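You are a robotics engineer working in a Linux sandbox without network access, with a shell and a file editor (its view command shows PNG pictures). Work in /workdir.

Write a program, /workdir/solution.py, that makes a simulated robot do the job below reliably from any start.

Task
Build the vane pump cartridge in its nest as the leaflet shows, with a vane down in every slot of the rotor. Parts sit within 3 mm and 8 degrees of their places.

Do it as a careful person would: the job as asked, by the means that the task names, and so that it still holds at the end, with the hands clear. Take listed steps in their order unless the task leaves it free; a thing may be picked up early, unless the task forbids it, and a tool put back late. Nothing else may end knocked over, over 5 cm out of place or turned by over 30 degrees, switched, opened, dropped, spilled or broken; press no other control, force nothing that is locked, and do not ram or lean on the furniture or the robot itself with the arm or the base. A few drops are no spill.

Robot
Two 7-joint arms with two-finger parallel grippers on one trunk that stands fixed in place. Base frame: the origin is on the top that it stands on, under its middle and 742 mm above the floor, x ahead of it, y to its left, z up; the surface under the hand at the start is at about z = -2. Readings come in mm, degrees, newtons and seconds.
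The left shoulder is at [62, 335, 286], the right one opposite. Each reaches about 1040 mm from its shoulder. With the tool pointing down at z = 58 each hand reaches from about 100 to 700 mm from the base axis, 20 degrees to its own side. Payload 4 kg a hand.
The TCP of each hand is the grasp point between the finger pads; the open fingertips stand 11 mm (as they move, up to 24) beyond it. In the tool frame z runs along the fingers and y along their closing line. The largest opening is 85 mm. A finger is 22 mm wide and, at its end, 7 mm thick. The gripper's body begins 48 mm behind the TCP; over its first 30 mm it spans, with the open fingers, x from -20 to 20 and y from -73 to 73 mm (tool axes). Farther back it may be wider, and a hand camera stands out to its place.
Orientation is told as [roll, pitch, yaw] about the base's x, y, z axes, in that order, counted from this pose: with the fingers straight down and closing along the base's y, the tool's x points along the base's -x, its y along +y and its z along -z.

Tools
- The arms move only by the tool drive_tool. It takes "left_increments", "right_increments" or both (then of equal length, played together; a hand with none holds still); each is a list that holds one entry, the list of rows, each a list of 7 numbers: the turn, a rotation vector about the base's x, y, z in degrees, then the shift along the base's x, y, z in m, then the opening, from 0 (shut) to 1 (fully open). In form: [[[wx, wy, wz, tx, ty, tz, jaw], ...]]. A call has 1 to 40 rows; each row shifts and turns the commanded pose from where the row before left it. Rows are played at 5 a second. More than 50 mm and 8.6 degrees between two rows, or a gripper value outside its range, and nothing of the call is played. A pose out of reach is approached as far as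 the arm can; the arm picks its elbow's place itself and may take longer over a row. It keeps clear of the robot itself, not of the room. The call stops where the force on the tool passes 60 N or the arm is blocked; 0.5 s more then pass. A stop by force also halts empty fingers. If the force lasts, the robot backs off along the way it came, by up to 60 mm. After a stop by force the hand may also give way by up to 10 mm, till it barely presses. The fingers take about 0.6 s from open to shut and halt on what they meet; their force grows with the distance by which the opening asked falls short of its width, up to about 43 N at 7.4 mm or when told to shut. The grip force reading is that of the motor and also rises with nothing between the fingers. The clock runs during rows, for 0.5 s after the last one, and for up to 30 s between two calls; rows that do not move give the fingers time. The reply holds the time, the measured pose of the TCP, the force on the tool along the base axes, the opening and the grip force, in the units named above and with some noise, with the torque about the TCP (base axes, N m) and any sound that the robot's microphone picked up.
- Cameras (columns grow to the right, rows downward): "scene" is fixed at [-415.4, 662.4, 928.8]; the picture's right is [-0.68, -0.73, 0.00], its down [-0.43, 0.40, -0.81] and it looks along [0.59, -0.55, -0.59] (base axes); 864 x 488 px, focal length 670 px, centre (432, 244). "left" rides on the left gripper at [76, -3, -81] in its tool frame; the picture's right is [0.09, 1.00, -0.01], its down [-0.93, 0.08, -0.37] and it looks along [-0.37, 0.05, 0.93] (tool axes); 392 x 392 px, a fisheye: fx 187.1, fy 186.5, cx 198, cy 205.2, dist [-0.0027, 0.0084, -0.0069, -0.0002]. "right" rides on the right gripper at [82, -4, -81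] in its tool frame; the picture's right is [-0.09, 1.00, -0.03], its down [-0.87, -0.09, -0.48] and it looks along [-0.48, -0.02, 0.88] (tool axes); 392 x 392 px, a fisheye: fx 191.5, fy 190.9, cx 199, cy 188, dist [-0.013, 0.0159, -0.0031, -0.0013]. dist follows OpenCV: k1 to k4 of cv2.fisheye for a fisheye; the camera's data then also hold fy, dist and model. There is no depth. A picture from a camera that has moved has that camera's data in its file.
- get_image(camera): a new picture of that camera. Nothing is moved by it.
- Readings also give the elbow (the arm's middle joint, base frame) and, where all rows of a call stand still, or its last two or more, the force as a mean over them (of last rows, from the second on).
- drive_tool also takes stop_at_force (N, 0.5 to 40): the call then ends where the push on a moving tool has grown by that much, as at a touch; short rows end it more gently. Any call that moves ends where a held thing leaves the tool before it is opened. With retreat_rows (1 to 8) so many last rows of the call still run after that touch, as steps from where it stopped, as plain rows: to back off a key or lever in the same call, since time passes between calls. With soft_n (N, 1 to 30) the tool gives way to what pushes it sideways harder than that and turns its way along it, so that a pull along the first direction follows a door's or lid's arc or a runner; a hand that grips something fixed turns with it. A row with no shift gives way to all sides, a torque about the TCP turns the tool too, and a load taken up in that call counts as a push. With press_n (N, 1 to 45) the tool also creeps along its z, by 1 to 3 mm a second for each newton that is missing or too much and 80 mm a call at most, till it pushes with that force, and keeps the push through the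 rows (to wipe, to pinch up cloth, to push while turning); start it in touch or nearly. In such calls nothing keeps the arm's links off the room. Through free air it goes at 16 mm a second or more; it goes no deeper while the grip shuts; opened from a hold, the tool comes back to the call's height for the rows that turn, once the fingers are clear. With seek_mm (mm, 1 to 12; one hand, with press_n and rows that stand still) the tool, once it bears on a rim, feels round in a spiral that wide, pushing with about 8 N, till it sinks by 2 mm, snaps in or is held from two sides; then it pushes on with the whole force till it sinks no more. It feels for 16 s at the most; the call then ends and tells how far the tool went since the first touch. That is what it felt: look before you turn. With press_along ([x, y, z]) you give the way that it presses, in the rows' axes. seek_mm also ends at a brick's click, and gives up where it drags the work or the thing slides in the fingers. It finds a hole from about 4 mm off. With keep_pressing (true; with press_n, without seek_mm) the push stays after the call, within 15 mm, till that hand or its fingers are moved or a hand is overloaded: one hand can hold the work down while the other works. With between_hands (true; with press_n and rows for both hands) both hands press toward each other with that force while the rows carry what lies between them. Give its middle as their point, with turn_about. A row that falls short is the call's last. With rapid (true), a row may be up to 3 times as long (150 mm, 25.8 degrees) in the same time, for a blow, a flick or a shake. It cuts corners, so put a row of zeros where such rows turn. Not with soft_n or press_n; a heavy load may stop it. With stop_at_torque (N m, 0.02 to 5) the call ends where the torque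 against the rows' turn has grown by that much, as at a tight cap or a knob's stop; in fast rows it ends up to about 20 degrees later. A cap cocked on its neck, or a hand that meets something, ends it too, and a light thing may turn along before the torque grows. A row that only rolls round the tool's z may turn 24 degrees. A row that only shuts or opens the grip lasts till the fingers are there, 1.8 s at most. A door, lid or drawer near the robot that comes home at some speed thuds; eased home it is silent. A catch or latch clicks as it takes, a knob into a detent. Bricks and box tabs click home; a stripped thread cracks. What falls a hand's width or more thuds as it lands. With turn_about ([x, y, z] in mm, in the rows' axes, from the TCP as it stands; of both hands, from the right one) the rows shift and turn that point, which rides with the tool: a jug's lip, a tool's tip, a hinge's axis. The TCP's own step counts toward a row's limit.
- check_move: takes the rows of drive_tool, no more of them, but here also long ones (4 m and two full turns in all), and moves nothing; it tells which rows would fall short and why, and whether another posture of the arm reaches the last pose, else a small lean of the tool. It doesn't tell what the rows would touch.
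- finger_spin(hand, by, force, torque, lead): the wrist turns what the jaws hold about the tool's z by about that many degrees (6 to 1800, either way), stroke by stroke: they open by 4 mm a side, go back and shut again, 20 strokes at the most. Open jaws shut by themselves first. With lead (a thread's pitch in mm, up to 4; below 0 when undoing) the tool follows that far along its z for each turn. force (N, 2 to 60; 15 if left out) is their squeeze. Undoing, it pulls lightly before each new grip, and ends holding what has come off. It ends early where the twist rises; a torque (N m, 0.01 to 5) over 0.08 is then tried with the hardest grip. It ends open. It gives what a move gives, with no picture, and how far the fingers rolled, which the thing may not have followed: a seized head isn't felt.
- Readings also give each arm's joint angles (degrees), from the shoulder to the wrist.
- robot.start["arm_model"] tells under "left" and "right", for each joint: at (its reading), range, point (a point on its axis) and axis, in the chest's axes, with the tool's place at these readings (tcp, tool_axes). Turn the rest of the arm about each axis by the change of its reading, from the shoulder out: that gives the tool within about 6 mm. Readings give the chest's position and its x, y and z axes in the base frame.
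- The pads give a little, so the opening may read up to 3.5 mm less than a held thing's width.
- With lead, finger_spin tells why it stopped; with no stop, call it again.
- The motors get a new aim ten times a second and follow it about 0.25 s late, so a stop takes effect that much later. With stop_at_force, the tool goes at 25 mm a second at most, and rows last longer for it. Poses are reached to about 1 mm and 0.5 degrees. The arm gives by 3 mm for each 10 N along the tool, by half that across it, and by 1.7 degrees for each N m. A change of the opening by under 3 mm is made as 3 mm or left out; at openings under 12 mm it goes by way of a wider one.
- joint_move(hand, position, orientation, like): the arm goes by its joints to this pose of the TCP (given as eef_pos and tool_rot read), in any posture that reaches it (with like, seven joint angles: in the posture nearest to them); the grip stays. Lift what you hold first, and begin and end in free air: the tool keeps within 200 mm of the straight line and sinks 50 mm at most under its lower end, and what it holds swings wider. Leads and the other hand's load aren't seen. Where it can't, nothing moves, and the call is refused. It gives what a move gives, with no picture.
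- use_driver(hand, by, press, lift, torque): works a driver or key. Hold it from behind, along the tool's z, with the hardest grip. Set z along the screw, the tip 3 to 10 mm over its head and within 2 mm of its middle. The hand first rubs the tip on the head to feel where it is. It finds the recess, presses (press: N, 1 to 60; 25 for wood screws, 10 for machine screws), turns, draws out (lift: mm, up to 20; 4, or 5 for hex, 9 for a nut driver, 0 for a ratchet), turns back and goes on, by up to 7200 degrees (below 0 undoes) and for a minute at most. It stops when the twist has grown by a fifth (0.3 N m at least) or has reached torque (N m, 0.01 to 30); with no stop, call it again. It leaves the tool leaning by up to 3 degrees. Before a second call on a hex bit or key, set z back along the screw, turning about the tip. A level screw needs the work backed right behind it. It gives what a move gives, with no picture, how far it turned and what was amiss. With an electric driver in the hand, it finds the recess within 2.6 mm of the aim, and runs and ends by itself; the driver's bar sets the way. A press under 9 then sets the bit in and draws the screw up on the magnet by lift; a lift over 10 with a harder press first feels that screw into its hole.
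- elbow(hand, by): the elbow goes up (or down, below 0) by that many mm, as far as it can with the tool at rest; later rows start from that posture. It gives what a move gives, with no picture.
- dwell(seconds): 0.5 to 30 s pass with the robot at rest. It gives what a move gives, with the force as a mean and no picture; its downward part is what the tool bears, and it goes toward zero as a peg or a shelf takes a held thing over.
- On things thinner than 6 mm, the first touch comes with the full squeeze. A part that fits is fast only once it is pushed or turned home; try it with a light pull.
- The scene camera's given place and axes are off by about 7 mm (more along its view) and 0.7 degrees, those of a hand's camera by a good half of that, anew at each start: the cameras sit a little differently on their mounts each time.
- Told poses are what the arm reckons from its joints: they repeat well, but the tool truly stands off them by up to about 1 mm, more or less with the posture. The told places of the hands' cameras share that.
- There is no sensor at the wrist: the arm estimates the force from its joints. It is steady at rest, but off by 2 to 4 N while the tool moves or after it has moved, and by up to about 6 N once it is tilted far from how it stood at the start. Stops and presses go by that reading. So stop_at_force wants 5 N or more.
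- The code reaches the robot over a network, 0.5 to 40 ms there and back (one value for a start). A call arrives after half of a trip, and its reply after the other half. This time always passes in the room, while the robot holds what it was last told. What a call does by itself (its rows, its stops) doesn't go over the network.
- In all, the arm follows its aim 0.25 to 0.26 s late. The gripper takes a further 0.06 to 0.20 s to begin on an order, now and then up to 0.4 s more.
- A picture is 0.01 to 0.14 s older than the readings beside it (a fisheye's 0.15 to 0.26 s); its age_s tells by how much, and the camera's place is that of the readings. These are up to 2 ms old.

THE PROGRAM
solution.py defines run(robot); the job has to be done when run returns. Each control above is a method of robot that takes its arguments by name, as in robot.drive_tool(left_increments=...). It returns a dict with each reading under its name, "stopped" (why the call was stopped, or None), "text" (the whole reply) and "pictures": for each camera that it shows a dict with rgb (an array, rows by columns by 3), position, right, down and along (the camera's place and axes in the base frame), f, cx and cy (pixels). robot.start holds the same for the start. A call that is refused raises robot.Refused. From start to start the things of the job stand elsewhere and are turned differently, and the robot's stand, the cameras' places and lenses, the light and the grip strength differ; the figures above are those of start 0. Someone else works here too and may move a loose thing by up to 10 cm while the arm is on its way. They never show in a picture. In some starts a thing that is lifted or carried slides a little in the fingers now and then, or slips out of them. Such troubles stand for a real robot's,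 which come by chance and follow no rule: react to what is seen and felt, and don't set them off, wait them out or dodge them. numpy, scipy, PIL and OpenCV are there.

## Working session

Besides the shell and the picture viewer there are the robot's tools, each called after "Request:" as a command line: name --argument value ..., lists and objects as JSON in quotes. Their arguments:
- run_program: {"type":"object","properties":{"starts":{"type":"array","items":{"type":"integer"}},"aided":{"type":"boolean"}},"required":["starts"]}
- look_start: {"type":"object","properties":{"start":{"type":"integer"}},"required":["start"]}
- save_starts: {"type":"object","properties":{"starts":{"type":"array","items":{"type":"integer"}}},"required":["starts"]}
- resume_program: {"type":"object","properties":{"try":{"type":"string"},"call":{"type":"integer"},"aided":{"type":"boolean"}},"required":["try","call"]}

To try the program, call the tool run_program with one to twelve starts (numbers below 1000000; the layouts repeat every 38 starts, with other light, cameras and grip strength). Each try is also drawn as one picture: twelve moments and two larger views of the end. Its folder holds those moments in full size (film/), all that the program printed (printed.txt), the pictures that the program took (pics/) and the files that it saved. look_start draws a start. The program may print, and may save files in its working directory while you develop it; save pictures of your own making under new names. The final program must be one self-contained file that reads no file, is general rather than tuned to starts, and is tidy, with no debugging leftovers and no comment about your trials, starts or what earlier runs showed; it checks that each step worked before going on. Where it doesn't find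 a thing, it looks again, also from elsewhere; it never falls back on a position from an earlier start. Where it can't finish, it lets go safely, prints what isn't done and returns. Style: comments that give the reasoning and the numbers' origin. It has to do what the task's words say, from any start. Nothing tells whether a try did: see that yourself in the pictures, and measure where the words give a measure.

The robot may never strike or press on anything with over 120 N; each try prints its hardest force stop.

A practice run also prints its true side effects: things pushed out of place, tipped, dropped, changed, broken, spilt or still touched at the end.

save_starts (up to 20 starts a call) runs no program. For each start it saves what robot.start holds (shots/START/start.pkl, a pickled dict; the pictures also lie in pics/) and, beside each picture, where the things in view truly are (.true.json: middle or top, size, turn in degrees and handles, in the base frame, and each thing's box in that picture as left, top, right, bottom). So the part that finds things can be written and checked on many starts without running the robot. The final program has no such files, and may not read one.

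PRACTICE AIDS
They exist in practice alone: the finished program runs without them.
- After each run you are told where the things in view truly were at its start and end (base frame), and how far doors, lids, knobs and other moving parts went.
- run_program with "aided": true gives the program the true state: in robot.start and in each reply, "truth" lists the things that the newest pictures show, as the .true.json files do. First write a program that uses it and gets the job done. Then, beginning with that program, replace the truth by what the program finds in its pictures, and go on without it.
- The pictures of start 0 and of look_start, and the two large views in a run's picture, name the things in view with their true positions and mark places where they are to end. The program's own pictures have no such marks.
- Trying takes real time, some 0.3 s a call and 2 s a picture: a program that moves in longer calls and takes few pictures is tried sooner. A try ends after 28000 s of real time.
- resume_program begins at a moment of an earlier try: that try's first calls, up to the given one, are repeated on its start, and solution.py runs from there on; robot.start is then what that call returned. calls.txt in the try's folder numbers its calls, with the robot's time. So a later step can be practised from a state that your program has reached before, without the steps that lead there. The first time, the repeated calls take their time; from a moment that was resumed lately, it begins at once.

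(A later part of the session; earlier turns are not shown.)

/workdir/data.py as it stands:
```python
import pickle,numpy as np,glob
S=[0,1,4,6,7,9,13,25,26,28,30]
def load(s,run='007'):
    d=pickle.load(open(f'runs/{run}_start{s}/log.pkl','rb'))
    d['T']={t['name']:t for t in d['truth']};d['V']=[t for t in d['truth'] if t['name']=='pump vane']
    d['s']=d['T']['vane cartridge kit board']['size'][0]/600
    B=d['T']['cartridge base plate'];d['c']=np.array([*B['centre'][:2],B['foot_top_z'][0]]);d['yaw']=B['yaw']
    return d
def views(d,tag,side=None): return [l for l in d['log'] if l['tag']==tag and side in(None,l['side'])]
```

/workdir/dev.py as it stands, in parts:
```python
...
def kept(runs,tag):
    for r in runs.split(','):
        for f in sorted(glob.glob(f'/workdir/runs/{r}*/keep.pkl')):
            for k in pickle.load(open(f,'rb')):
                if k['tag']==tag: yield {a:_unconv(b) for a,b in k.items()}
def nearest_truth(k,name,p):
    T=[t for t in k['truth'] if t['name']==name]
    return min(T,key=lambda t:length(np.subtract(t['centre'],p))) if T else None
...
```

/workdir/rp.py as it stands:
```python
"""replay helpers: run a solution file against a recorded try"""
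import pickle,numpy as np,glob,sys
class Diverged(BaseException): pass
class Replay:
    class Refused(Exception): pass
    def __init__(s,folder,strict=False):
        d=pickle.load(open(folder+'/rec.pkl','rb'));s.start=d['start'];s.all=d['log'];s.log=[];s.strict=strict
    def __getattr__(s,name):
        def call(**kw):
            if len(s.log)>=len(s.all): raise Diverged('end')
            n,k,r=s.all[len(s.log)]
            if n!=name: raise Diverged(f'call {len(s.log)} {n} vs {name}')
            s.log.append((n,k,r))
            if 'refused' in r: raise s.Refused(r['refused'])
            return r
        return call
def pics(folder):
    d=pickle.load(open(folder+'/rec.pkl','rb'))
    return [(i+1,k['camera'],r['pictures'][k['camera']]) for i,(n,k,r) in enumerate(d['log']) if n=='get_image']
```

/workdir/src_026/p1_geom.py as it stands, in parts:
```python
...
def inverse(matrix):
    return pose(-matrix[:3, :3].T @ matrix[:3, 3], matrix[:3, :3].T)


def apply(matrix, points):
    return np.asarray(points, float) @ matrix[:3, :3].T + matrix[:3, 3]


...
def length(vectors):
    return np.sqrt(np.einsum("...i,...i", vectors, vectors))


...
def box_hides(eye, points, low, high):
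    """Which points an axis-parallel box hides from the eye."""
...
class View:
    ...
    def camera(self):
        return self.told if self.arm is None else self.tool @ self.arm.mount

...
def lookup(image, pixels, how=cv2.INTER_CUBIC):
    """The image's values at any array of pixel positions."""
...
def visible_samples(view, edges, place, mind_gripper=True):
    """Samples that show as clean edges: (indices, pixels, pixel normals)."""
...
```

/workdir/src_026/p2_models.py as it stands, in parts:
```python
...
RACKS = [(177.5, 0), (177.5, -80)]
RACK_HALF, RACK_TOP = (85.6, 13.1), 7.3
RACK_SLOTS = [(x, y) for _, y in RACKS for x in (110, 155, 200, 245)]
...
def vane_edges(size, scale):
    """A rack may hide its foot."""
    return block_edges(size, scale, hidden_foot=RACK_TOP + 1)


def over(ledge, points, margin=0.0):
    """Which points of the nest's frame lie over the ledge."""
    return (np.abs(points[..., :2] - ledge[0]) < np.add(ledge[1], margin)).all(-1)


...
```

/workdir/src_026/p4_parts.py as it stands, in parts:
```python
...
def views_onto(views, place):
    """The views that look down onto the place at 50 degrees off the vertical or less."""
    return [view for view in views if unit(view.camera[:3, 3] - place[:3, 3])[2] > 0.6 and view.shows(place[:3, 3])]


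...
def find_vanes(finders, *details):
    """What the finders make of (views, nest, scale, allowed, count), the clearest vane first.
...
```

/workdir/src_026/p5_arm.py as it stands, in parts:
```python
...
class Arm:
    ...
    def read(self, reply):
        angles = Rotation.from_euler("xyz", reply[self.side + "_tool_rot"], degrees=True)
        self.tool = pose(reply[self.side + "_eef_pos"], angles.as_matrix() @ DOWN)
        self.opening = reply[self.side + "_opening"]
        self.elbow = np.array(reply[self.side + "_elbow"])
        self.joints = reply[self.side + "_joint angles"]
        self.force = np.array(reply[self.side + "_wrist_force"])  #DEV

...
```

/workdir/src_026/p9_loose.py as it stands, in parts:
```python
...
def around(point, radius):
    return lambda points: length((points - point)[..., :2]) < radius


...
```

```bash
cd /workdir && cat nt.sh; grep -n "SETBACK" runs/026_start220/notes.txt | head -30; cat dev.py; cat hook.py; cat x_mask.py
```

```text
#!/bin/bash
# nt.sh run from to
awk -v a=${2:-0} -v b=${3:-99999} '{n=substr($1,2)+0} n>=a && n<=b' runs/$1/notes.txt | grep -v '  h \|    w \|nest?\|slots\| rotor \[' | cut -c1-${4:-210}
63:[162] SETBACK TEST DROP
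86:[216] SETBACK the left arm was stopped: stopped in row 1 (left hand): the held thing left the tool; the commanded pose is now the measured one
131:[328] SETBACK the left arm was stopped: stopped in row 8 (left hand): the held thing left the tool; the commanded pose is now the measured one
188:[456] SETBACK no vane is there
203:[521] SETBACK no vane is there
217:[582] SETBACK the fingers did not close on it
231:[638] SETBACK no vane is there
244:[683] SETBACK the fingers did not close on it
252:[709] SETBACK no vane is there
272:[770] SETBACK no vane is there
283:[810] SETBACK no vane is there
295:[850] SETBACK no vane is there
309:[898] SETBACK no vane is there
318:[922] SETBACK no vane is there
334:[986] SETBACK no vane is there
import glob,sys
from data import *;from mont import *
for f in sorted(glob.glob('/workdir/src/p*.py')): exec(compile(open(f).read(),f,'exec'))
class FakeArm: pass
def mkviews(d):
    arms={}
    for l in d['log']:
        k=l['side']
        if k not in arms:
            a=arms[k]=FakeArm();a.side=k
            st=d['start'];Rr=Rotation.from_euler('xyz',st[k+'_tool_rot'],degrees=True).as_matrix()@np.diag([-1.,1,-1])
            a.told_mount=inverse(pose(st[k+'_eef_pos'],Rr))@camera_pose(st['pictures'][k]);a.mount=a.told_mount.copy()
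        arms[k].opening=l['open'];l['v']=View(l['pic'],arms[k])
    d['arms']=arms
    return d
def V(d,tag,side=None): return [l['v'] for l in views(d,tag,side)]
def overlay(view,items,zoom=4,half=None,mind=True,size=None):
    px=[]
    for e,T in items:
        i,p,n=visible_samples(view,e,T,mind);px.append(p)
    allp=np.concatenate([view.project(apply(T,e.points)) for e,T in items])
    c=(allp.min(0)+allp.max(0))/2;h=half or (np.ptp(allp,axis=0).max()/2+8)
    if size: zoom=size/(2*h)
    n=int(2*h*zoom);M=np.array([[zoom,0,-(c[0]-h)*zoom],[0,zoom,-(c[1]-h)*zoom]])
    im=np.clip(cv2.warpAffine(view.smooth,M,(n,n),flags=cv2.INTER_CUBIC),0,255).astype(np.uint8)
    for p,col in zip(px,[(255,0,0),(0,255,0),(255,0,255),(0,255,255)]*9):
        for q in p: cv2.circle(im,tuple(np.round((M[:,:2]@q+M[:,2])*16).astype(int)),16,col,-1,cv2.LINE_AA,4)
    return im

def calibrated(s):
    d=mkviews(load(s))
    for k,a in d['arms'].items():
        a.mount,a.nest,a.scale=pickle.load(open('/workdir/cal2.pkl','rb'))[(s,k)]
    return d
def crop(view,point,half=24,zoom=3):
    c=view.project(np.asarray(point,float));n=2*half*zoom
    M=np.array([[zoom,0,-(c[0]-half)*zoom],[0,zoom,-(c[1]-half)*zoom]],float)
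    return np.clip(cv2.warpAffine(view.smooth,M,(n,n),flags=cv2.INTER_CUBIC),0,255).astype(np.uint8)
def label(im,t):
    im=np.ascontiguousarray(im);cv2.putText(im,str(t),(2,11),0,.38,(255,0,0));return im
np.set_printoptions(suppress=True,linewidth=200,precision=2)
def _unconv(x):
    if isinstance(x,list): return [_unconv(y) for y in x]
    if isinstance(x,dict) and 'isview' in x:
        a=FakeArm();a.told_mount=x['told_mount'];a.mount=x['mount'];a.opening=x['opening'];a.side=x['side'];T=x['told']
        return View(dict(rgb=x['rgb'],f=x['focal'][0],fy=x['focal'][1],cx=x['centre'][0],cy=x['centre'][1],dist=x['dist'],model='fisheye',position=T[:3,3],right=T[:3,0],down=T[:3,1],along=T[:3,2]),a)
    return x
def kept(runs,tag):
    for r in runs.split(','):
        for f in sorted(glob.glob(f'/workdir/runs/{r}*/keep.pkl')):
            for k in pickle.load(open(f,'rb')):
                if k['tag']==tag: yield {a:_unconv(b) for a,b in k.items()}
def nearest_truth(k,name,p):
    T=[t for t in k['truth'] if t['name']==name]
    return min(T,key=lambda t:length(np.subtract(t['centre'],p))) if T else None
LAST=[]
def note(*a): LAST[:]=a
def keep(*a,**k): pass
def show(T): return np.r_[T[:3,3],turn_vector(T[:3,:3])]
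"""python hook.py 024 : replay, and store the arguments of vane_at / note_vanes in keep.pkl"""
import sys,glob,pickle,numpy as np
from rp import *
for f in sorted(x[:-8] for x in glob.glob(f'runs/{sys.argv[1]}*/rec.pkl')):
    g={};exec(compile(open(f+'/solution.py').read(),'sol','exec'),g)
    R=g['_REC']=Replay(f);g['note']=lambda *a:None;out=[]
    vi=g['View'].__init__
    def vinit(s,picture,arm=None,vi=vi): vi(s,picture,arm);s.pic=picture
    g['View'].__init__=vinit
    conv=lambda x:dict(isview=1,rgb=x.pic['rgb'],focal=x.focal,centre=x.centre,dist=x.dist,told=x.told,opening=x.opening,told_mount=x.arm.told_mount,mount=x.arm.mount,side=x.arm.side)
    def wrap(name):
        fn=g[name]
        def w(bench,views,*a):
            tr=[t for n,_,r in R.log[-3*len(views):] if n=='get_image' for t in r.get('truth',[])]
            out.append(dict(tag=name,call=len(R.log),views=[conv(v) for v in views],nest=bench.nest,scale=bench.scale,truth=tr,run=f[5:].replace('_start','/'),
                 guess=(a[0].merit,a[0].size[2],a[0].place) if name=='vane_at' else None,known=[v.place for v in bench.vanes]))
            return fn(bench,views,*a)
        g[name]=w
    wrap('vane_at');wrap('note_vanes')
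    try: g['_run'](R)
    except BaseException as e: print(f,repr(e))
    print(f,len(R.log),len(R.all),len(out))
    pickle.dump(out,open(f+'/keep.pkl','wb'))
import copy
def rim(middle, half, z, pitch=6.0):
    corners = np.array([(1, 1), (-1, 1), (-1, -1), (1, -1), (1, 1)]) * half + middle
    points = np.concatenate([np.linspace(a, b, int(length(b - a) / pitch) + 1, endpoint=False) for a, b in zip(corners, corners[1:])])
    return np.c_[points, np.full(len(points), float(z))]
SLOT_H=(1.7,5.8)
def without_racks(view, nest, scale, grow=7):
    def area(*outlines):
        mask = np.zeros(view.smooth.shape[:2], np.uint8)
        for points in outlines:
            cv2.fillPoly(mask, [(16 * view.project(apply(nest, points * scale))).astype(np.int32)], 1, shift=4)
        return mask
    disc = cv2.getStructuringElement(cv2.MORPH_ELLIPSE, (grow, grow))
    whole = area(*(rim(rack, RACK_HALF, z) for rack in RACKS for z in (0, RACK_TOP / 2, RACK_TOP)))
    tops = area(*(rim(rack, RACK_HALF, RACK_TOP) for rack in RACKS)) - area(*(rim(slot, SLOT_H, RACK_TOP) for slot in RACK_SLOTS))
    heed = 1 - cv2.dilate(whole, disc) + cv2.erode(tops, disc)
    v = copy.copy(view); v.fields = {}; v.heed = heed
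    return v
def edge_match(self, points, along, blur):
    if blur not in self.fields:
        f=edge_field(self.smooth)
        if hasattr(self,'heed'): f=f*self.heed[...,None]
        self.fields[blur] = cv2.GaussianBlur(f, (0, 0), blur)
    pixels = self.project(points)
    x, y = np.moveaxis(unit(self.project(points + 0.1 * along) - pixels), -1, 0)
    field = lookup(self.fields[blur], pixels, cv2.INTER_LINEAR)
    return field[..., 0] * (y * y - x * x) - field[..., 1] * 2 * x * y
View.edge_match=edge_match
```

```bash
cd /workdir && cat e7.py e10.py; cat t_m1.py; cat t_m3.py; cat t_m3r.py; ls runs | tail -40; du -sh runs; df -h . | tail -1
```

```text
# ---- dev: let things slip on purpose
_DROP = dict(vanes=3, parts=0, pv=0.3, pp=0.6)
_pass_over = Bench.pass_over
_move = Arm.move
def _po(bench, target, hold):
    if not hasattr(bench, 'rng'): bench.rng = np.random.default_rng(int(bench.robot.start['pictures']['left']['f'] * 1000))
    load = bench.load
    kind = load and ('parts' if load.part else 'vanes')
    if load and _DROP[kind] > 0 and length((target - bench.arm.aim)[:2, 3]) > 40 and bench.rng.random() < _DROP['p' + kind[0]] and (load.part or load.width < 4):
        _DROP[kind] -= 1
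        def mv(arm, *path, **kw):
            Arm.move = _move
            k = bench.rng.integers(2, len(path) + 1)
            leg = ([arm.aim] + list(path) + [path[-1]] * 3)[:k + 3]
            rows = [[*turn_vector(b[:3, :3] @ a[:3, :3].T), *(b[:3, 3] - a[:3, 3]) / 1000, ((load.width + 14) / 85 if i >= k - 1 else 0)] for i, (a, b) in enumerate(zip(leg, leg[1:]))]
            arm.read(bench.robot.drive_tool(**{arm.side + '_increments': [np.array(rows).tolist()]}))
            arm.aim = arm.tool; arm.jaw = load.width + 14
            if load.part: arm.move(shifted(arm.aim, 30 * UP))
            raise Setback('TEST DROP')
        Arm.move = mv
    _pass_over(bench, target, hold)
Bench.pass_over = _po

_DROP.update(vanes=1, parts=0, pv=0.15)
from dev import *
T=[];F=[]
import itertools
for k in itertools.chain(kept('013,014,016,017','vane'),kept('023,024','vane_at')):
    g=k['guess'];place=g[2] if isinstance(g,tuple) else g
    if isinstance(g,tuple) and g[1]<20: continue
    f=find_vanes((standing_vanes,),k['views'],k['nest'],k['scale'],around(place[:3,3],14),2)
    if not f: continue
    v=f[0];near=views_onto(k['views'],v.place)
    t=nearest_truth(k,'pump vane',v.place[:3,3]);true=t is not None and length(np.subtract(t['centre'],v.place[:3,3]))<5
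    sc=np.mean([match_scores(w,vane_edges(VANE,k['scale']),v.place,np.zeros((1,6)),0.5)[0] for w in near])
    (T if true else F).append((round(v.merit,2),round(sc,2),round(distinctness(near,VANE,v.place,k['scale']),2),round(glint(near,v.place,k['scale']),2),k['run'],k['call']))
print(len(T));[print(*t) for t in sorted(T)[:14]]
print('by score');[print(*t) for t in sorted(T,key=lambda t:t[1]*t[2])[:10]]
print(len(F));[print(*t) for t in sorted(F,reverse=True)[:25]]
from dev import *
exec(open('x_mask.py').read())
Z=np.zeros((1,6))
def cands(views,nest,scale,allowed,count,sizes=(FLAT,ON_EDGE,VANE),grow=5):
    bare=[without_racks(v,nest,scale,grow) for v in views];rough=[]
    for ledge in LEDGES[2:5]:
        frame,xs,ys,mask=search_area(views,nest,scale,ledge,allowed)
        if not mask.any(): continue
        g=grid(xs,ys)/scale
        mask&=~over(NEST,g,12)&~over(LABEL,g,10)&over(BOARD,g,-10)
        for size in sizes if mask.any() else ():
            raised=shifted(frame,size[2]/2*scale*UP)
            score,yaw=scan(bare,vane_edges(size,scale),raised,xs,ys,np.arange(0,180,7.5),0.7)
            for r,c in peaks(score*mask,9,count,0.05):
                rough.append((score[r,c],size,raised@flat_pose((xs[c],ys[r],0),yaw[r,c])))
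    out=[]
    for s0,size,place in sorted(rough,key=first_of,reverse=True)[:count]:
        idx=[i for i,v in enumerate(views) if views_onto([v],place)]
        if not idx: continue
        near=[views[i] for i in idx];nb=[bare[i] for i in idx];e=vane_edges(size,scale);bl=(1.5,1,.7,.5,.5)
        p,s=search_pose(nb,e,place,[1.2,1.2,.6,7,1,8] if size is VANE else [1,1,1.5,0,0,4],bl)
        p2,s2=search_pose(nb,e,p,[1.5,1.5,2,10,12,4],bl)
        out.append((max(s,s2-.05),s0,s,s2,size[2],p if s>s2-.05 else p2))
    out.sort(key=first_of,reverse=True)
    return [v for k,v in enumerate(out) if all(length((v[-1]-b[-1])[:2,3])>9 for b in out[:k])]
if __name__=='__main__':
  R=[]
  src=kept('013,014,016','vane') if sys.argv[1]=='a' else kept(sys.argv[2],'vane_at')
  for k in src:
    g=k['guess'];place=g[2] if isinstance(g,tuple) else g
    if not over(((180,-40),(130,90)),apply(inverse(k['nest']),place[:3,3])/k['scale']): continue
    t=nearest_truth(k,'pump vane',place[:3,3]);there=t is not None and length(np.subtract(t['centre'],place[:3,3])[:2])<12
    f=cands(k['views'],k['nest'],k['scale'],around(place[:3,3],12),3)
    if f:
        v=f[0];err=np.subtract(t['centre'],v[-1][:3,3]) if t else np.full(3,99.)
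        R.append((there,np.round(v[:5],2).tolist(),err.round(1).tolist(),round(tilt_of(v[-1])),k['run'],k['call']))
    else: R.append((there,[0],None,0,k['run'],k['call']))
  pickle.dump(R,open(f'/tmp/m3{sys.argv[1]}.pkl','wb'))
import pickle,numpy as np
R=sum((pickle.load(open(f'/tmp/m3{x}.pkl','rb')) for x in 'ab'),[])
T=sorted([r for r in R if r[0]],key=lambda r:r[1]);F=sorted([r for r in R if not r[0]],key=lambda r:r[1],reverse=True)
print(len(T),np.percentile([t[1][0] for t in T],[5,25,50,75]));[print(*t[1:]) for t in T[:14]]
print('bad pose');[print(*t[1:]) for t in T if t[2] and (np.linalg.norm(t[2])>2.5 or t[3]>14)]
print(len(F));[print(*t[1:]) for t in F[:12]]
016_start120
016_start123
016_start93
017_start116
017_start118
017_start130
017_start131
017_start133
017_start139
018_start130
019_start130
020_start130
021_start130
022_start130
023_start116
023_start118
023_start130
023_start131
023_start133
023_start139
024_start116
024_start130
024_start131
024_start133
024_start139
025_start152
025_start155
025_start160
025_start164
025_start168
025_start176
026_start195
026_start198
026_start200
026_start204
026_start205
026_start208
026_start220
027_start266
027_start269
6.4G	runs
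/dev/vda        252G  8.0G   74G  10% /
```

```bash
cd /workdir && ./nt.sh 026_start220 325 990 260 | head -90; cat vw.py; cat mont.py
```

```text
[326] picked 2.5 2.4 [-0.31 -0.18 -0.39] [-0.2 -0.9  0.5]
[328] SETBACK the left arm was stopped: stopped in row 8 (left hand): the held thing left the tool; the commanded pose is now the measured one
[337] vanes [(1.15, 23, [230, -66, 11]), (1.11, 23, [223, -72, 12]), (0.97, 23, [230, -79, 12]), (0.79, 23, [102, -72, 9]), (0.78, 23, [87, 7, 11])]
[345] vane stand [(0.56, 23, [213.7, -263.2, 16.5, 0.8, 0.3, -3.9]), (0.5, 23, [230.9, -280.3, 16.9, 1.6, -3.6, -101.4])]
[345] vane stray [(0.19, 2, [218.7, -278.2, 9.8, 0.0, 0.0, -6.1]), (0.18, 2, [220.7, -259.8, 10.0, 0.0, 0.0, -6.1])]
[353] vane stand [(0.65, 23, [219.2, -266.0, 12.8, -0.9, 2.0, -3.2])]
[353] vane stray [(0.14, 2, [218.5, -278.1, 10.1, 0.0, 0.0, -6.3]), (0.13, 2, [220.5, -259.8, 10.1, 0.0, 0.0, -6.3])]
[361] vane stand [(0.81, 23, [218.9, -266.9, 12.1, 1.8, -0.7, -3.3]), (0.56, 23, [210.8, -280.6, 17.6, -8.6, 2.4, -10.5])]
[361] vane stray [(0.21, 2, [218.6, -278.3, 10.0, 0.0, 0.0, -7.1]), (0.16, 2, [220.5, -259.8, 9.9, 0.0, 0.0, -7.1])]
[369] vane stand [(0.77, 23, [233.5, -143.6, 12.8, 12.8, -1.8, -5.9])]
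[369] vane stray [(0.21, 2, [234.3, -131.2, 10.7, -0.0, 0.0, -6.2]), (0.12, 2, [232.3, -149.5, 10.7, 0.0, 0.0, -6.2])]
[377] vane stand [(2.04, 23, [323.9, -142.1, 14.0, -2.9, 1.4, -4.6]), (0.84, 23, [307.9, -132.6, 13.8, 0.7, -6.0, -17.0])]
[379] grip left room 5.64 open 18 lean 10.0 [-4.18  0.   27.97]
[385] vane stand [(1.77, 23, [229.1, -184.1, 13.1, 1.0, -1.1, -14.3])]
[385] grip left room 5.64 open 18 lean 10.0 [-4.18  0.   27.97]
[388] picked 2.5 2.4 [-0.26  0.01 -0.07] [0.4 1.1 0.7]
[401] grip left room 5.64 open 18 lean 0.0 [ 3.5   0.   28.03]
[407] vane stand [(1.81, 23, [301.7, -192.6, 15.4, -4.3, 1.8, -7.4])]
[407] grip left room 5.64 open 18 lean 0.0 [ 3.5   0.   28.03]
[410] picked 2.5 2.4 [ 0.22 -0.25 -0.57] [ 1.3 -0.6 -0.6]
[425] grip left room 5.64 open 18 lean 0.0 [ 3.5   0.   28.03]
[431] vane stand [(2.3, 23, [324.2, -141.7, 14.9, -0.5, 2.5, -4.3])]
[431] grip left room 5.64 open 18 lean 0.0 [ 3.5   0.   28.03]
[434] picked 2.5 2.4 [ 0.3  -0.19 -0.17] [ 1.9 -0.1  0.6]
[449] grip left room 5.52 open 24 lean 10.0 [ 4.18  0.   27.97]
[452] elbow [139.1 -34.  480.9] -84.58 [ 0.42 -0.24  0.23]
[456] vane stand [(0.57, 23, [292.5, -233.6, 17.3, -13.3, -4.6, 15.0])]
[456] vane stray [(0.11, 2, [297.0, -239.8, 10.4, 0.0, -0.0, -3.2]), (0.09, 2, [292.9, -214.0, 10.4, -0.0, 0.0, -98.7])]
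[456] SETBACK no vane is there
[464] vanes [(1.19, 2, [156, -70, 5]), (0.92, 23, [223, -69, 8]), (0.88, 23, [185, -7, 12]), (0.85, 23, [242, -70, 9]), (0.79, 23, [182, -68, 9]), (0.6, 23, [114, -64, 11])]
[472] vane stray [(1.18, 2, [230.6, -198.2, 12.0, 0.0, 0.0, -86.4]), (0.16, 2, [220.7, -196.4, 10.1, -0.0, -0.0, -96.7])]
[480] vane stand [(1.12, 23, [219.0, -266.4, 12.9, 1.9, -0.0, -7.9])]
[488] vane stand [(1.23, 23, [290.7, -231.8, 13.4, 2.5, -3.2, -6.3])]
[496] vane stand [(1.19, 23, [221.7, -282.6, 14.2, 2.1, 4.1, -5.3])]
[504] vane stand [(1.02, 23, [223.3, -225.5, 13.6, 2.0, -0.0, -5.9])]
[512] vane stand [(0.56, 23, [307.3, -149.9, 14.0, 0.5, -0.2, -9.0])]
[512] vane stray [(0.2, 2, [307.6, -139.1, 10.3, 0.0, 0.0, -6.0]), (0.11, 2, [323.7, -146.8, 10.7, -0.0, -0.0, -96.2])]
[514] grip left room 5.64 open 18 lean 10.0 [ 4.18  0.   27.97]
[517] elbow [146.2 -31.  484.1] -56.43 [ 0.44 -0.55 -0.08]
[521] vane stand [(0.4, 23, [291.1, -229.9, 15.5, -2.1, -1.2, 47.7]), (0.36, 23, [305.1, -229.7, 12.1, 27.0, 4.1, -0.8])]
[521] vane stray [(0.3, 2, [296.9, -240.0, 9.8, 0.0, 0.0, -4.9]), (0.1, 2, [298.2, -226.4, 10.1, 0.0, 0.0, -5.1])]
[521] SETBACK no vane is there
[529] vanes [(0.93, 23, [182, -68, 9]), (0.68, 23, [242, -66, 11]), (0.75, 2, [156, -71, 6]), (0.51, 23, [95, 7, 7]), (0.62, 2, [179, -58, 6])]
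[537] vane stand [(1.14, 23, [224.9, -225.9, 12.1, 3.1, 2.8, -3.1])]
[545] vane stray [(0.98, 2, [230.6, -197.7, 11.6, 0.0, 0.0, -87.6]), (0.14, 2, [220.6, -196.4, 9.8, -0.0, -0.0, -96.9])]
[553] vane stand [(1.14, 23, [225.3, -282.8, 15.4, 3.3, -0.1, -6.2])]
[561] vane stray [(0.0, 10, [241.1, -222.0, 8.0, 38.7, -51.5, -77.2]), (0.0, 10, [242.2, -212.0, 7.9, 38.2, -49.1, -79.3])]
[569] vane stand [(0.55, 23, [305.7, -150.7, 12.6, 3.8, 0.4, -11.1]), (0.5, 23, [293.6, -145.6, 13.0, -2.5, 5.9, -96.5])]
[569] vane stray [(0.11, 2, [305.5, -157.2, 10.0, 0.0, 0.0, -6.3]), (0.09, 2, [298.1, -162.8, 9.4, -0.0, -0.0, -98.1])]
[571] grip left room 5.64 open 18 lean 10.0 [ 4.18  0.   27.97]
[577] vane stand [(1.21, 23, [224.5, -284.9, 12.6, 4.4, -4.7, -11.5]), (0.55, 23, [230.4, -271.1, 17.6, 19.9, -1.6, -4.7])]
[577] grip left room 5.64 open 18 lean 10.0 [ 4.18  0.   27.97]
[580] picked 0.0 2.4 [ 0.01 -0.28  0.07] [0.5 0.  1.6]
[582] SETBACK the fingers did not close on it
[590] vanes [(1.78, 23, [244, -1, 8]), (1.08, 23, [243, -73, 12]), (0.83, 23, [227, -73, 9]), (0.77, 2, [159, -67, 9]), (0.9, 23, [226, -6, 11])]
[598] vane stand [(1.08, 23, [289.6, -291.8, 13.8, -0.2, 4.2, -12.6])]
[606] vane stand [(1.1, 23, [217.5, -283.6, 15.7, -1.7, 5.8, -15.5])]
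[614] vane stand [(0.72, 23, [284.0, -288.7, 17.1, -7.0, -1.4, -25.2]), (0.61, 23, [293.8, -268.1, 13.4, -14.8, 15.7, -110.4])]
[614] vane stray [(0.19, 2, [292.0, -286.0, 10.0, 0.0, 0.0, -5.8]), (0.12, 2, [288.0, -260.7, 10.0, -0.0, -0.0, -95.3])]
[622] vane stand [(0.68, 23, [211.7, -280.0, 16.5, -9.5, 2.7, -13.6]), (0.6, 23, [220.1, -261.2, 14.1, -41.5, 53.9, -71.2])]
[622] vane stray [(0.16, 2, [218.6, -278.1, 10.5, 0.0, 0.0, -5.7]), (0.13, 2, [220.6, -259.9, 10.4, 0.0, 0.0, -6.1])]
[630] vane stray [(0.6, 2, [230.6, -198.2, 11.7, 0.0, 0.0, -86.3]), (0.05, 2, [224.8, -205.1, 10.8, 0.0, 0.0, 4.5])]
[632] grip left room 5.64 open 18 lean 10.0 [ 4.18  0.   27.97]
[638] vane stand [(0.87, 23, [234.6, -225.9, 14.3, -0.2, 3.9, -6.5])]
[638] vane stray [(0.24, 2, [225.2, -218.3, 10.6, 0.0, 0.0, -5.5]), (0.15, 2, [215.9, -237.7, 10.0, -0.0, -0.0, -98.9])]
[638] SETBACK no vane is there
[646] vanes [(1.13, 23, [229, -6, 10]), (0.73, 23, [185, -73, 9]), (0.82, 23, [243, 0, 7]), (0.52, 23, [183, -3, 9]), (0.5, 2, [157, -68, 9])]
[654] vane stand [(1.19, 23, [289.7, -292.3, 14.2, -0.4, 2.4, -6.1]), (0.61, 23, [292.5, -275.1, 12.8, 7.0, -3.1, -8.6])]
[662] vane stand [(0.9, 23, [296.1, -293.4, 10.8, 6.0, 1.3, -4.3]), (0.76, 23, [285.5, -289.7, 17.8, 5.7, 0.8, -5.9])]
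[662] vane stray [(0.29, 2, [289.7, -296.1, 10.3, 0.0, 0.0, -7.4]), (0.17, 2, [292.0, -286.1, 10.0, 0.0, 0.0, -6.1])]
[670] vane stand [(0.96, 23, [223.0, -225.6, 11.2, 5.6, -0.2, -3.3])]
[670] vane stray [(0.19, 2, [224.9, -218.6, 10.2, 0.0, 0.0, -6.4]), (0.13, 2, [223.4, -232.2, 10.2, 0.0, 0.0, -5.0])]
[672] grip left room 5.64 open 18 lean 10.0 [ 4.18  0.   27.97]
[678] vane stand [(1.01, 23, [225.1, -286.3, 16.3, 17.0, -5.5, -6.1]), (0.23, 23, [223.9, -272.7, 15.5, 19.0, -22.2, -84.2])]
[678] grip left room 5.4 open 30 lean 10.0 [ 4.18  0.   27.97]
[681] picked 0.0 2.4 [-0.34  0.02  0.03] [-0.2 -0.1  0.4]
[683] SETBACK the fingers did not close on it
[691] vanes [(0.7, 23, [243, -71, 11]), (1.14, 23, [192, -6, 15]), (0.5, 2, [158, -67, 7]), (0.55, 23, [227, 0, 10]), (0.4, 23, [227, -72, 10])]
[699] vane stand [(1.38, 23, [291.3, -231.3, 16.3, 7.1, 3.7, -5.9])]
[701] grip right room 5.64 open 18 lean 10.0 [ 4.18  0.   27.97]
[709] vane stand [(0.41, 23, [299.9, -290.4, 15.0, -21.1, 1.1, 4.5])]
[709] vane stray [(0.28, 2, [292.4, -285.9, 10.4, 0.0, 0.0, -6.2]), (0.08, 2, [285.5, -279.1, 9.8, -0.0, -0.0, -95.5])]
[709] SETBACK no vane is there
[717] vanes [(0.97, 23, [243, -72, 7]), (0.79, 23, [243, 0, 9]), (0.68, 23, [228, -67, 12]), (0.65, 23, [227, -1, 9]), (0.51, 2, [155, -71, 5])]
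[724] elbow [199.9   7.2 517.2] 100.69 [ 0.07 -0.21 -0.3 ]
[728] vane stand [(0.83, 23, [217.6, -284.7, 14.6, 15.6, 2.7, -0.2])]
[728] vane stray [(0.31, 2, [218.5, -278.4, 10.5, 0.0, 0.0, -6.3]), (0.16, 2, [216.0, -288.1, 10.0, 0.0, 0.0, -7.9])]
[736] vane stand [(0.81, 23, [289.2, -292.2, 13.1, 16.4, 4.4, -0.1])]
[736] vane stray [(0.22, 2, [292.2, -286.1, 9.9, 0.0, 0.0, -6.4]), (0.13, 2, [289.2, -295.7, 9.3, 0.0, 0.0, -9.4])]
[744] vane stand [(0.7, 23, [218.9, -266.7, 12.9, 0.6, -0.2, -3.7])]
"""python vw.py run call,call,... x,y,z [half] : crops of the 4 pictures up to each call"""
from dev import *
d=pickle.load(open(f'runs/{sys.argv[1]}/rec.pkl','rb'));ims=[];half=int(sys.argv[4]) if len(sys.argv)>4 else 36
P=[np.array(eval(p),float) for p in sys.argv[3].split('/')]
calls=list(map(int,sys.argv[2].split(',')))
for j,c in enumerate(calls):
    L=[(i+1,k['camera'],r) for i,(n,k,r) in enumerate(d['log'][:c]) if n=='get_image'][-4:]
    for i,cam,r in L: ims.append(label(crop(View(r['pictures'][cam]),P[min(j,len(P)-1)],half,max(1,150//half)),i))
cv2.imwrite('v/vw.png',np.vstack([np.hstack(ims[i:i+4]) for i in range(0,len(ims),4)])[...,::-1])
import sys,cv2,numpy as np
def mont(ims,cols,out,scale=1):
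    ims=[cv2.resize(i,None,fx=scale,fy=scale,interpolation=cv2.INTER_CUBIC) if scale!=1 else i for i in ims]
    h=max(i.shape[0] for i in ims);w=max(i.shape[1] for i in ims)
    rows=-(-len(ims)//cols);M=np.zeros((rows*h,cols*w,3),np.uint8)
    for k,i in enumerate(ims):
        if i.ndim==2:i=np.dstack([i]*3)
        M[k//cols*h:k//cols*h+i.shape[0],k%cols*w:k%cols*w+i.shape[1]]=i
    cv2.imwrite(out,M[...,::-1])
```

```bash
cd /workdir && python vw.py 026_start220 456,488,472,598 291,-232,12/291,-232,12/230,-198,11/290,-291,12 50
```

```text
(no output)
```

View /workdir/v/vw.png

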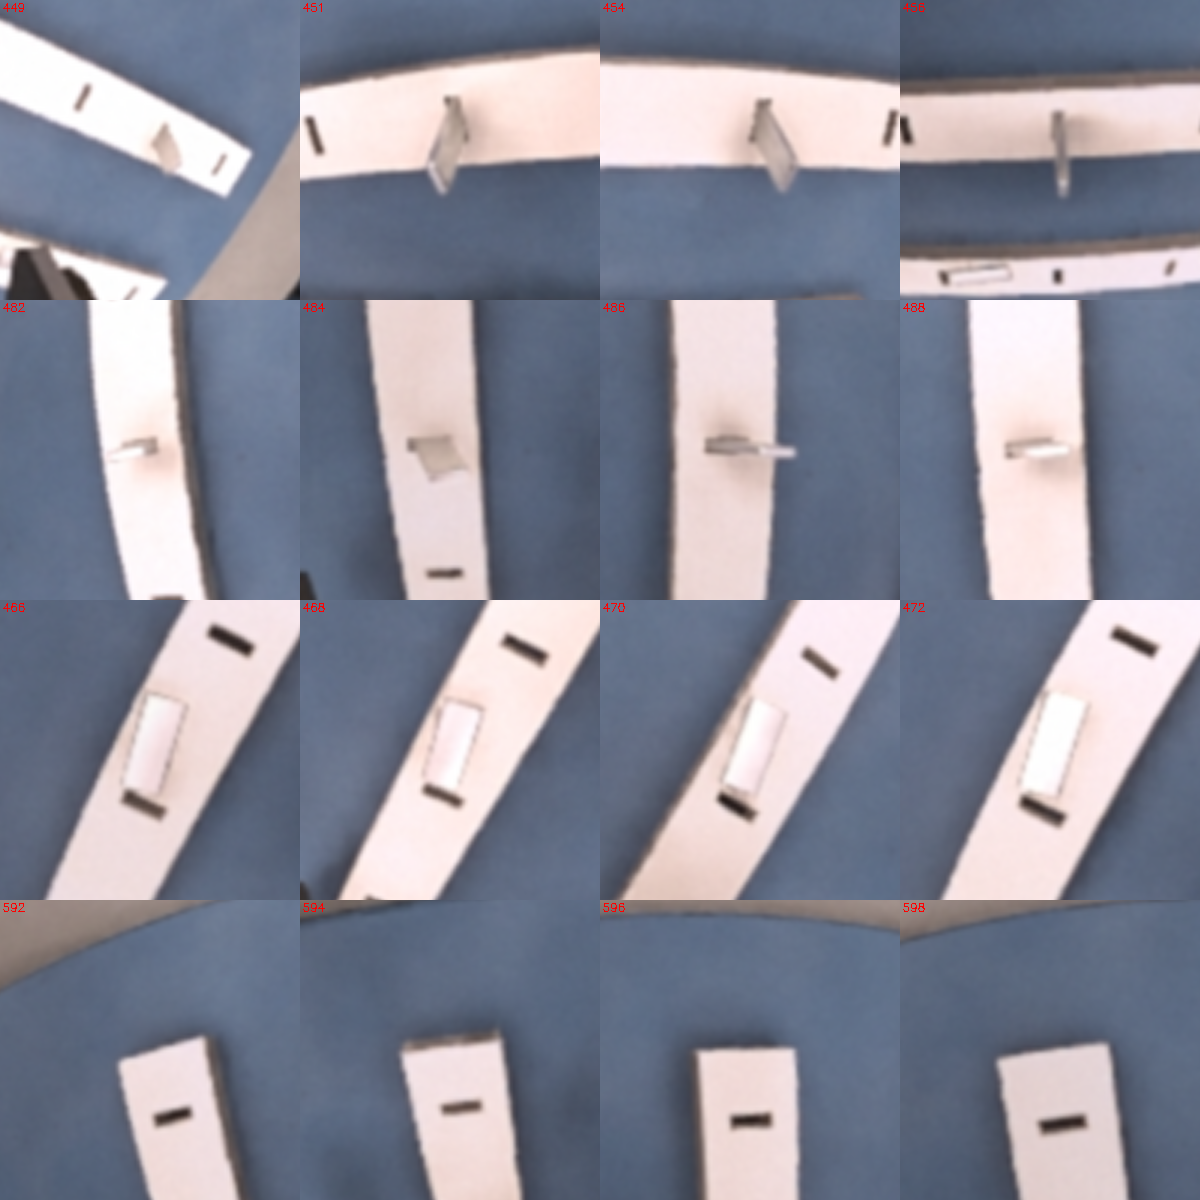

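```bash
cd /workdir && cat > x_sup.py <<'E'
SLOT_H=(1.7,5.8)
def plain_behind(view, points, nest, scale, px=3):
    eye, points = (apply(inverse(nest), p) / scale for p in (view.camera[:3, 3], points))
    ray = points - eye
    on_top = eye + ray * (RACK_TOP - eye[2]) / ray[..., 2:]
    margin = px * length(ray).mean() / view.focal[0]
    plain = np.ones(len(points), bool)
    for rack in RACKS:
        low, high = np.subtract(rack, RACK_HALF) - margin, np.add(rack, RACK_HALF) + margin
        plain &= ~box_hides(eye, eye + 2 * ray, (*low, 0), (*high, RACK_TOP)) | over((rack, RACK_HALF), on_top, -margin)
    for slot in RACK_SLOTS:
        plain &= ~over((slot, SLOT_H), on_top, margin)
    return plain
def support(views,size,place,nest,scale,px=3):
    edges=vane_edges(size,scale);vals=[]
    for view in views:
        index,pixels,normals=visible_samples(view,edges,place)
        if not len(index): continue
        keep=plain_behind(view,apply(place,edges.points[index]),nest,scale,px)
        pixels,normals=pixels[keep],normals[keep]
        if not len(pixels): continue
        st=np.arange(-3,3.1,1.)
        spots=pixels[:,None]+st[:,None]*normals[:,None]
        along=normals[:,None,::-1]*(1,-1)
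        c=sum(lookup(view.smooth,spots+k*along) for k in (-1,0,1))/3
        c=np.log(np.maximum(c,0)+8)
        # departure from a straight ramp
        c=c-c.mean(1,keepdims=True);c=c-st[:,None]*(c*st[:,None]).sum(1,keepdims=True)/(st**2).sum()
        vals.append(np.sqrt((c**2).mean((1,2))))
    return np.concatenate(vals) if vals else np.zeros(1)
E
cat > t_p1.py <<'E'
from dev import *
exec(open('x_sup.py').read())
R=[]
src=kept('013,014,016,017','vane') if sys.argv[1]=='a' else kept('023,024,026','vane_at')
for k in src:
    g=k['guess'];place=g[2] if isinstance(g,tuple) else g
    for finder in (standing_vanes,stray_vanes):
        f=find_vanes((finder,),k['views'],k['nest'],k['scale'],around(place[:3,3],14),2)
        for v in f[:2]:
            near=views_onto(k['views'],v.place)
            if not near: continue
            t=nearest_truth(k,'pump vane',v.place[:3,3]);err=length(np.subtract(t['centre'],v.place[:3,3])) if t else 99
            R.append(dict(finder=finder.__name__[:5],merit=v.merit,size=v.size[2],place=v.place,err=err,vals=support(near,v.size,v.place,k['nest'],k['scale']),run=k['run'],call=k['call'],at=apply(inverse(k['nest']),v.place[:3,3])/k['scale']))
pickle.dump(R,open(f'/tmp/p1{sys.argv[1]}.pkl','wb'))
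E
time (python t_p1.py a & python t_p1.py b; wait)
cat > t_p1r.py <<'E'
import pickle,numpy as np
np.set_printoptions(suppress=True,linewidth=200,precision=3)
R=sum((pickle.load(open(f'/tmp/p1{x}.pkl','rb')) for x in 'ab'),[])
for r in R: r['s']=np.mean(r['vals']**2/(r['vals']**2+0.025**2))
def pr(r): print(r['finder'],int(r['size']),'m %.2f s %.2f err %.1f n %d'%(r['merit'],r['s'],r['err'],len(r['vals'])),np.percentile(r['vals'],[25,50,75]),r['at'].astype(int),r['run'],r['call'])
T=sorted([r for r in R if r['err']<3],key=lambda r:r['s']);F=sorted([r for r in R if r['err']>22],key=lambda r:-r['s'])
print(len(T),np.percentile([r['s'] for r in T],[1,5,25,50]));[pr(r) for r in T[:14]]
print(len(F),np.percentile([r['s'] for r in F],[50,75,95]));[pr(r) for r in F[:30]]
E
python t_p1r.py
```

```text
531 [0.422 0.503 0.614 0.758]
stand 23 m 1.82 s 0.29 err 2.8 n 67 [0.007 0.015 0.026] [203 -79  12] 026/208 144
stand 23 m 1.72 s 0.35 err 1.1 n 63 [0.008 0.018 0.027] [199   0  12] 026/195 130
stand 23 m 1.69 s 0.37 err 1.2 n 64 [0.006 0.016 0.03 ] [154 -80  12] 013/51 209
stand 23 m 1.68 s 0.39 err 0.7 n 68 [0.013 0.018 0.026] [109   0  13] 013/47 290
stray 23 m 0.71 s 0.40 err 0.5 n 57 [0.011 0.021 0.03 ] [199   0  11] 026/195 130
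stand 23 m 1.66 s 0.42 err 0.8 n 67 [0.014 0.019 0.029] [200   0  13] 013/47 265
stand 23 m 1.24 s 0.43 err 1.4 n 71 [0.014 0.019 0.031] [200 -79  14] 013/47 202
stand 23 m 2.01 s 0.43 err 1.2 n 65 [0.011 0.023 0.03 ] [155   0  12] 016/123 294
stand 23 m 1.83 s 0.44 err 1.2 n 52 [0.012 0.018 0.04 ] [244 -80  11] 016/120 247
stand 23 m 1.53 s 0.44 err 0.6 n 65 [0.016 0.021 0.028] [154 -79  12] 013/47 227
stand 23 m 1.49 s 0.45 err 2.0 n 53 [0.018 0.023 0.027] [156   0   9] 026/220 127
stray 23 m 0.30 s 0.45 err 0.5 n 65 [0.014 0.023 0.032] [245 -79  12] 013/47 127
stray 23 m 0.46 s 0.45 err 1.1 n 58 [0.017 0.023 0.029] [200   0  12] 026/220 135
stand 23 m 2.09 s 0.45 err 1.2 n 60 [0.016 0.023 0.03 ] [199   0  12] 026/220 135
269 [0.091 0.342 0.789]
stray 2 m 0.13 s 0.97 err 128.5 n 6 [0.138 0.142 0.146] [250 -90   9] 024/130 541
stray 2 m 0.14 s 0.94 err 128.5 n 8 [0.107 0.123 0.129] [250 -89  10] 024/130 605
stray 2 m 0.37 s 0.90 err 149.1 n 128 [0.071 0.093 0.116] [  23 -163   -1] 024/130 752
stray 10 m 0.00 s 0.89 err 161.8 n 78 [0.077 0.093 0.112] [  64 -150   -1] 013/39 311
stray 2 m 0.24 s 0.88 err 140.3 n 128 [0.064 0.102 0.127] [  23 -162   -1] 026/220 962
stray 2 m 0.30 s 0.86 err 149.1 n 128 [0.06  0.087 0.122] [  10 -163   -1] 024/130 752
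stand 23 m 1.16 s 0.85 err 61.3 n 126 [0.103 0.221 0.277] [171  63  13] 026/200 349
stray 10 m 0.00 s 0.82 err 117.2 n 104 [0.064 0.116 0.148] [-239   40    7] 024/116 1345
stand 23 m 1.94 s 0.82 err 60.3 n 132 [0.13  0.217 0.251] [172  62  11] 026/200 166
stray 2 m 0.32 s 0.81 err 133.7 n 128 [0.082 0.097 0.118] [ -70 -163   -1] 024/130 760
stand 23 m 0.72 s 0.81 err 60.2 n 133 [0.101 0.171 0.253] [173  61  11] 026/200 150
stand 23 m 0.77 s 0.80 err 67.9 n 108 [0.044 0.08  0.13 ] [180  68   9] 026/200 289
stray 2 m 0.48 s 0.80 err 157.7 n 128 [0.073 0.096 0.112] [  69 -163    0] 024/130 1092
stray 2 m 0.58 s 0.79 err 176.4 n 96 [0.073 0.092 0.116] [  69 -163    0] 013/39 311
stand 23 m 1.10 s 0.79 err 67.4 n 108 [0.041 0.091 0.126] [162  72   9] 026/200 307
stand 23 m 0.39 s 0.78 err 70.5 n 108 [0.039 0.088 0.141] [171  74  10] 026/200 313
stand 23 m 1.71 s 0.78 err 60.0 n 108 [0.042 0.119 0.258] [170  62  13] 026/200 301
stand 23 m 1.44 s 0.78 err 63.8 n 109 [0.034 0.104 0.219] [173  66  11] 026/200 295
stand 23 m 0.49 s 0.78 err 70.9 n 108 [0.039 0.078 0.141] [168  74  10] 026/200 325
stand 23 m 1.61 s 0.78 err 55.2 n 108 [0.039 0.143 0.275] [166  58  12] 026/200 313
stand 23 m 1.50 s 0.77 err 55.6 n 103 [0.056 0.152 0.262] [167  58  13] 026/200 325
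stand 23 m 1.48 s 0.77 err 64.3 n 102 [0.035 0.094 0.154] [159  69  13] 026/200 319
stand 23 m 1.58 s 0.77 err 54.9 n 108 [0.047 0.14  0.265] [167  57  12] 026/200 289
stray 2 m 0.28 s 0.77 err 85.9 n 128 [0.05  0.095 0.113] [  70 -163   -3] 026/200 158
stray 2 m 0.08 s 0.77 err 62.4 n 96 [0.037 0.096 0.172] [176  62   3] 026/200 319
stand 23 m 1.01 s 0.77 err 66.8 n 108 [0.031 0.083 0.15 ] [161  71   9] 026/200 301
stray 2 m 0.13 s 0.75 err 63.1 n 96 [0.029 0.096 0.188] [176  63   2] 026/200 295
stray 2 m 0.08 s 0.72 err 61.8 n 96 [0.023 0.086 0.186] [177  61   3] 026/200 307
stray 10 m 0.00 s 0.72 err 71.7 n 78 [0.023 0.077 0.187] [158  76   4] 026/200 313
stand 23 m 0.40 s 0.72 err 72.7 n 144 [0.027 0.072 0.097] [175  75   8] 026/200 349
real	7m12.285s
user	9m45.877s
sys	0m1.632s
```

```bash
cd /workdir && cat >> t_p1r.py <<'E'
print('racks only')
F=[r for r in F if 70<r['at'][0]<285 and -115<r['at'][1]<35]
for r in F+T: r['s']=np.sum(r['vals']**2/(r['vals']**2+0.025**2))/(len(r['vals'])+10)
F.sort(key=lambda r:-r['s'])
print(len(F),np.percentile([r['s'] for r in F],[50,75,95]));[pr(r) for r in F[:12]]
print('stand');[pr(r) for r in [r for r in F if r['merit']>0.8][:12]]
print('true flat');[pr(r) for r in sorted([r for r in T if r['size']<20],key=lambda r:r['merit'])[:16]]
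E
python t_p1r.py | sed -n '/racks only/,$p'
```

```text
racks only
207 [0.034 0.104 0.305]
stand 23 m 1.10 s 0.51 err 133.5 n 69 [0.007 0.043 0.125] [264 -76  10] 024/130 533
stand 23 m 0.97 s 0.45 err 134.4 n 67 [0.003 0.042 0.118] [264 -78  13] 024/130 565
stray 2 m 0.14 s 0.42 err 128.5 n 8 [0.107 0.123 0.129] [250 -89  10] 024/130 605
stand 23 m 1.19 s 0.41 err 59.6 n 66 [0.003 0.036 0.051] [264  -1  11] 026/220 654
stand 23 m 1.19 s 0.37 err 119.9 n 63 [0.004 0.02  0.064] [264   0  10] 024/130 573
stray 2 m 0.13 s 0.36 err 128.5 n 6 [0.138 0.142 0.146] [250 -90   9] 024/130 541
stand 23 m 0.79 s 0.36 err 120.0 n 65 [0.004 0.019 0.048] [265  -5   9] 024/130 557
stand 23 m 0.94 s 0.36 err 120.4 n 61 [0.005 0.021 0.036] [264   4   7] 024/130 621
stand 23 m 0.88 s 0.32 err 87.8 n 60 [0.004 0.013 0.042] [264 -75  11] 026/220 802
stand 23 m 0.61 s 0.32 err 81.6 n 77 [0.005 0.009 0.05 ] [106 -14  10] 026/220 890
stand 23 m 1.10 s 0.31 err 86.7 n 60 [0.001 0.004 0.081] [263 -80  13] 026/220 606
stand 23 m 0.50 s 0.30 err 81.6 n 78 [0.004 0.007 0.082] [106 -14  10] 026/220 569
stand
stand 23 m 1.10 s 0.51 err 133.5 n 69 [0.007 0.043 0.125] [264 -76  10] 024/130 533
stand 23 m 0.97 s 0.45 err 134.4 n 67 [0.003 0.042 0.118] [264 -78  13] 024/130 565
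stand 23 m 1.19 s 0.41 err 59.6 n 66 [0.003 0.036 0.051] [264  -1  11] 026/220 654
stand 23 m 1.19 s 0.37 err 119.9 n 63 [0.004 0.02  0.064] [264   0  10] 024/130 573
stand 23 m 0.94 s 0.36 err 120.4 n 61 [0.005 0.021 0.036] [264   4   7] 024/130 621
stand 23 m 0.88 s 0.32 err 87.8 n 60 [0.004 0.013 0.042] [264 -75  11] 026/220 802
stand 23 m 1.10 s 0.31 err 86.7 n 60 [0.001 0.004 0.081] [263 -80  13] 026/220 606
stand 23 m 0.90 s 0.30 err 60.9 n 57 [0.004 0.014 0.038] [264   5   7] 026/220 662
stand 23 m 1.21 s 0.27 err 87.2 n 50 [0.003 0.005 0.048] [264 -72   9] 026/220 577
stand 23 m 1.08 s 0.25 err 59.2 n 54 [0.001 0.006 0.029] [263  -1  11] 026/220 598
stand 23 m 0.96 s 0.20 err 28.7 n 28 [0.001 0.001 0.086] [200 -80   8] 026/220 670
stand 23 m 1.19 s 0.20 err 85.2 n 68 [0.002 0.003 0.02 ] [261 -75  11] 026/220 496
true flat
stray 2 m 0.60 s 0.46 err 0.5 n 96 [0.01  0.03  0.052] [170 -75   8] 026/220 630
stray 2 m 0.74 s 0.53 err 2.8 n 101 [0.02  0.037 0.048] [170 -75   6] 026/220 946
stray 2 m 0.84 s 0.61 err 0.8 n 84 [0.026 0.048 0.063] [170 -75   9] 026/220 850
stray 2 m 0.92 s 0.54 err 2.5 n 80 [0.018 0.039 0.06 ] [171 -73  10] 026/220 752
stray 2 m 0.98 s 0.55 err 0.7 n 99 [0.024 0.037 0.046] [169 -76   8] 026/220 545
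stray 2 m 1.06 s 0.66 err 1.9 n 70 [0.034 0.055 0.073] [169  -3   9] 016/114 287
stray 2 m 1.18 s 0.56 err 0.4 n 103 [0.027 0.036 0.044] [170 -75   9] 026/220 472
stray 2 m 1.19 s 0.51 err 1.8 n 71 [0.023 0.033 0.046] [171 -75   9] 026/220 385
stray 2 m 1.36 s 0.75 err 1.1 n 83 [0.055 0.091 0.106] [142 -83   8] 024/133 237
stray 2 m 1.37 s 0.58 err 0.4 n 94 [0.027 0.038 0.055] [142  -3   8] 024/130 247
stray 2 m 1.40 s 0.51 err 0.6 n 72 [0.023 0.033 0.048] [143  -2   9] 024/130 255
stray 2 m 1.49 s 0.71 err 1.1 n 84 [0.041 0.073 0.105] [140  -9  10] 026/205 306
stray 2 m 1.49 s 0.73 err 0.8 n 111 [0.036 0.077 0.11 ] [140  -9   9] 026/205 228
stray 2 m 1.50 s 0.57 err 1.1 n 100 [0.02  0.038 0.056] [143  -1   9] 024/130 489
stray 2 m 1.60 s 0.75 err 1.3 n 109 [0.045 0.076 0.103] [140 -10   8] 026/205 427
stray 2 m 1.72 s 0.73 err 1.4 n 91 [0.045 0.065 0.109] [142 -83   8] 024/133 363
```

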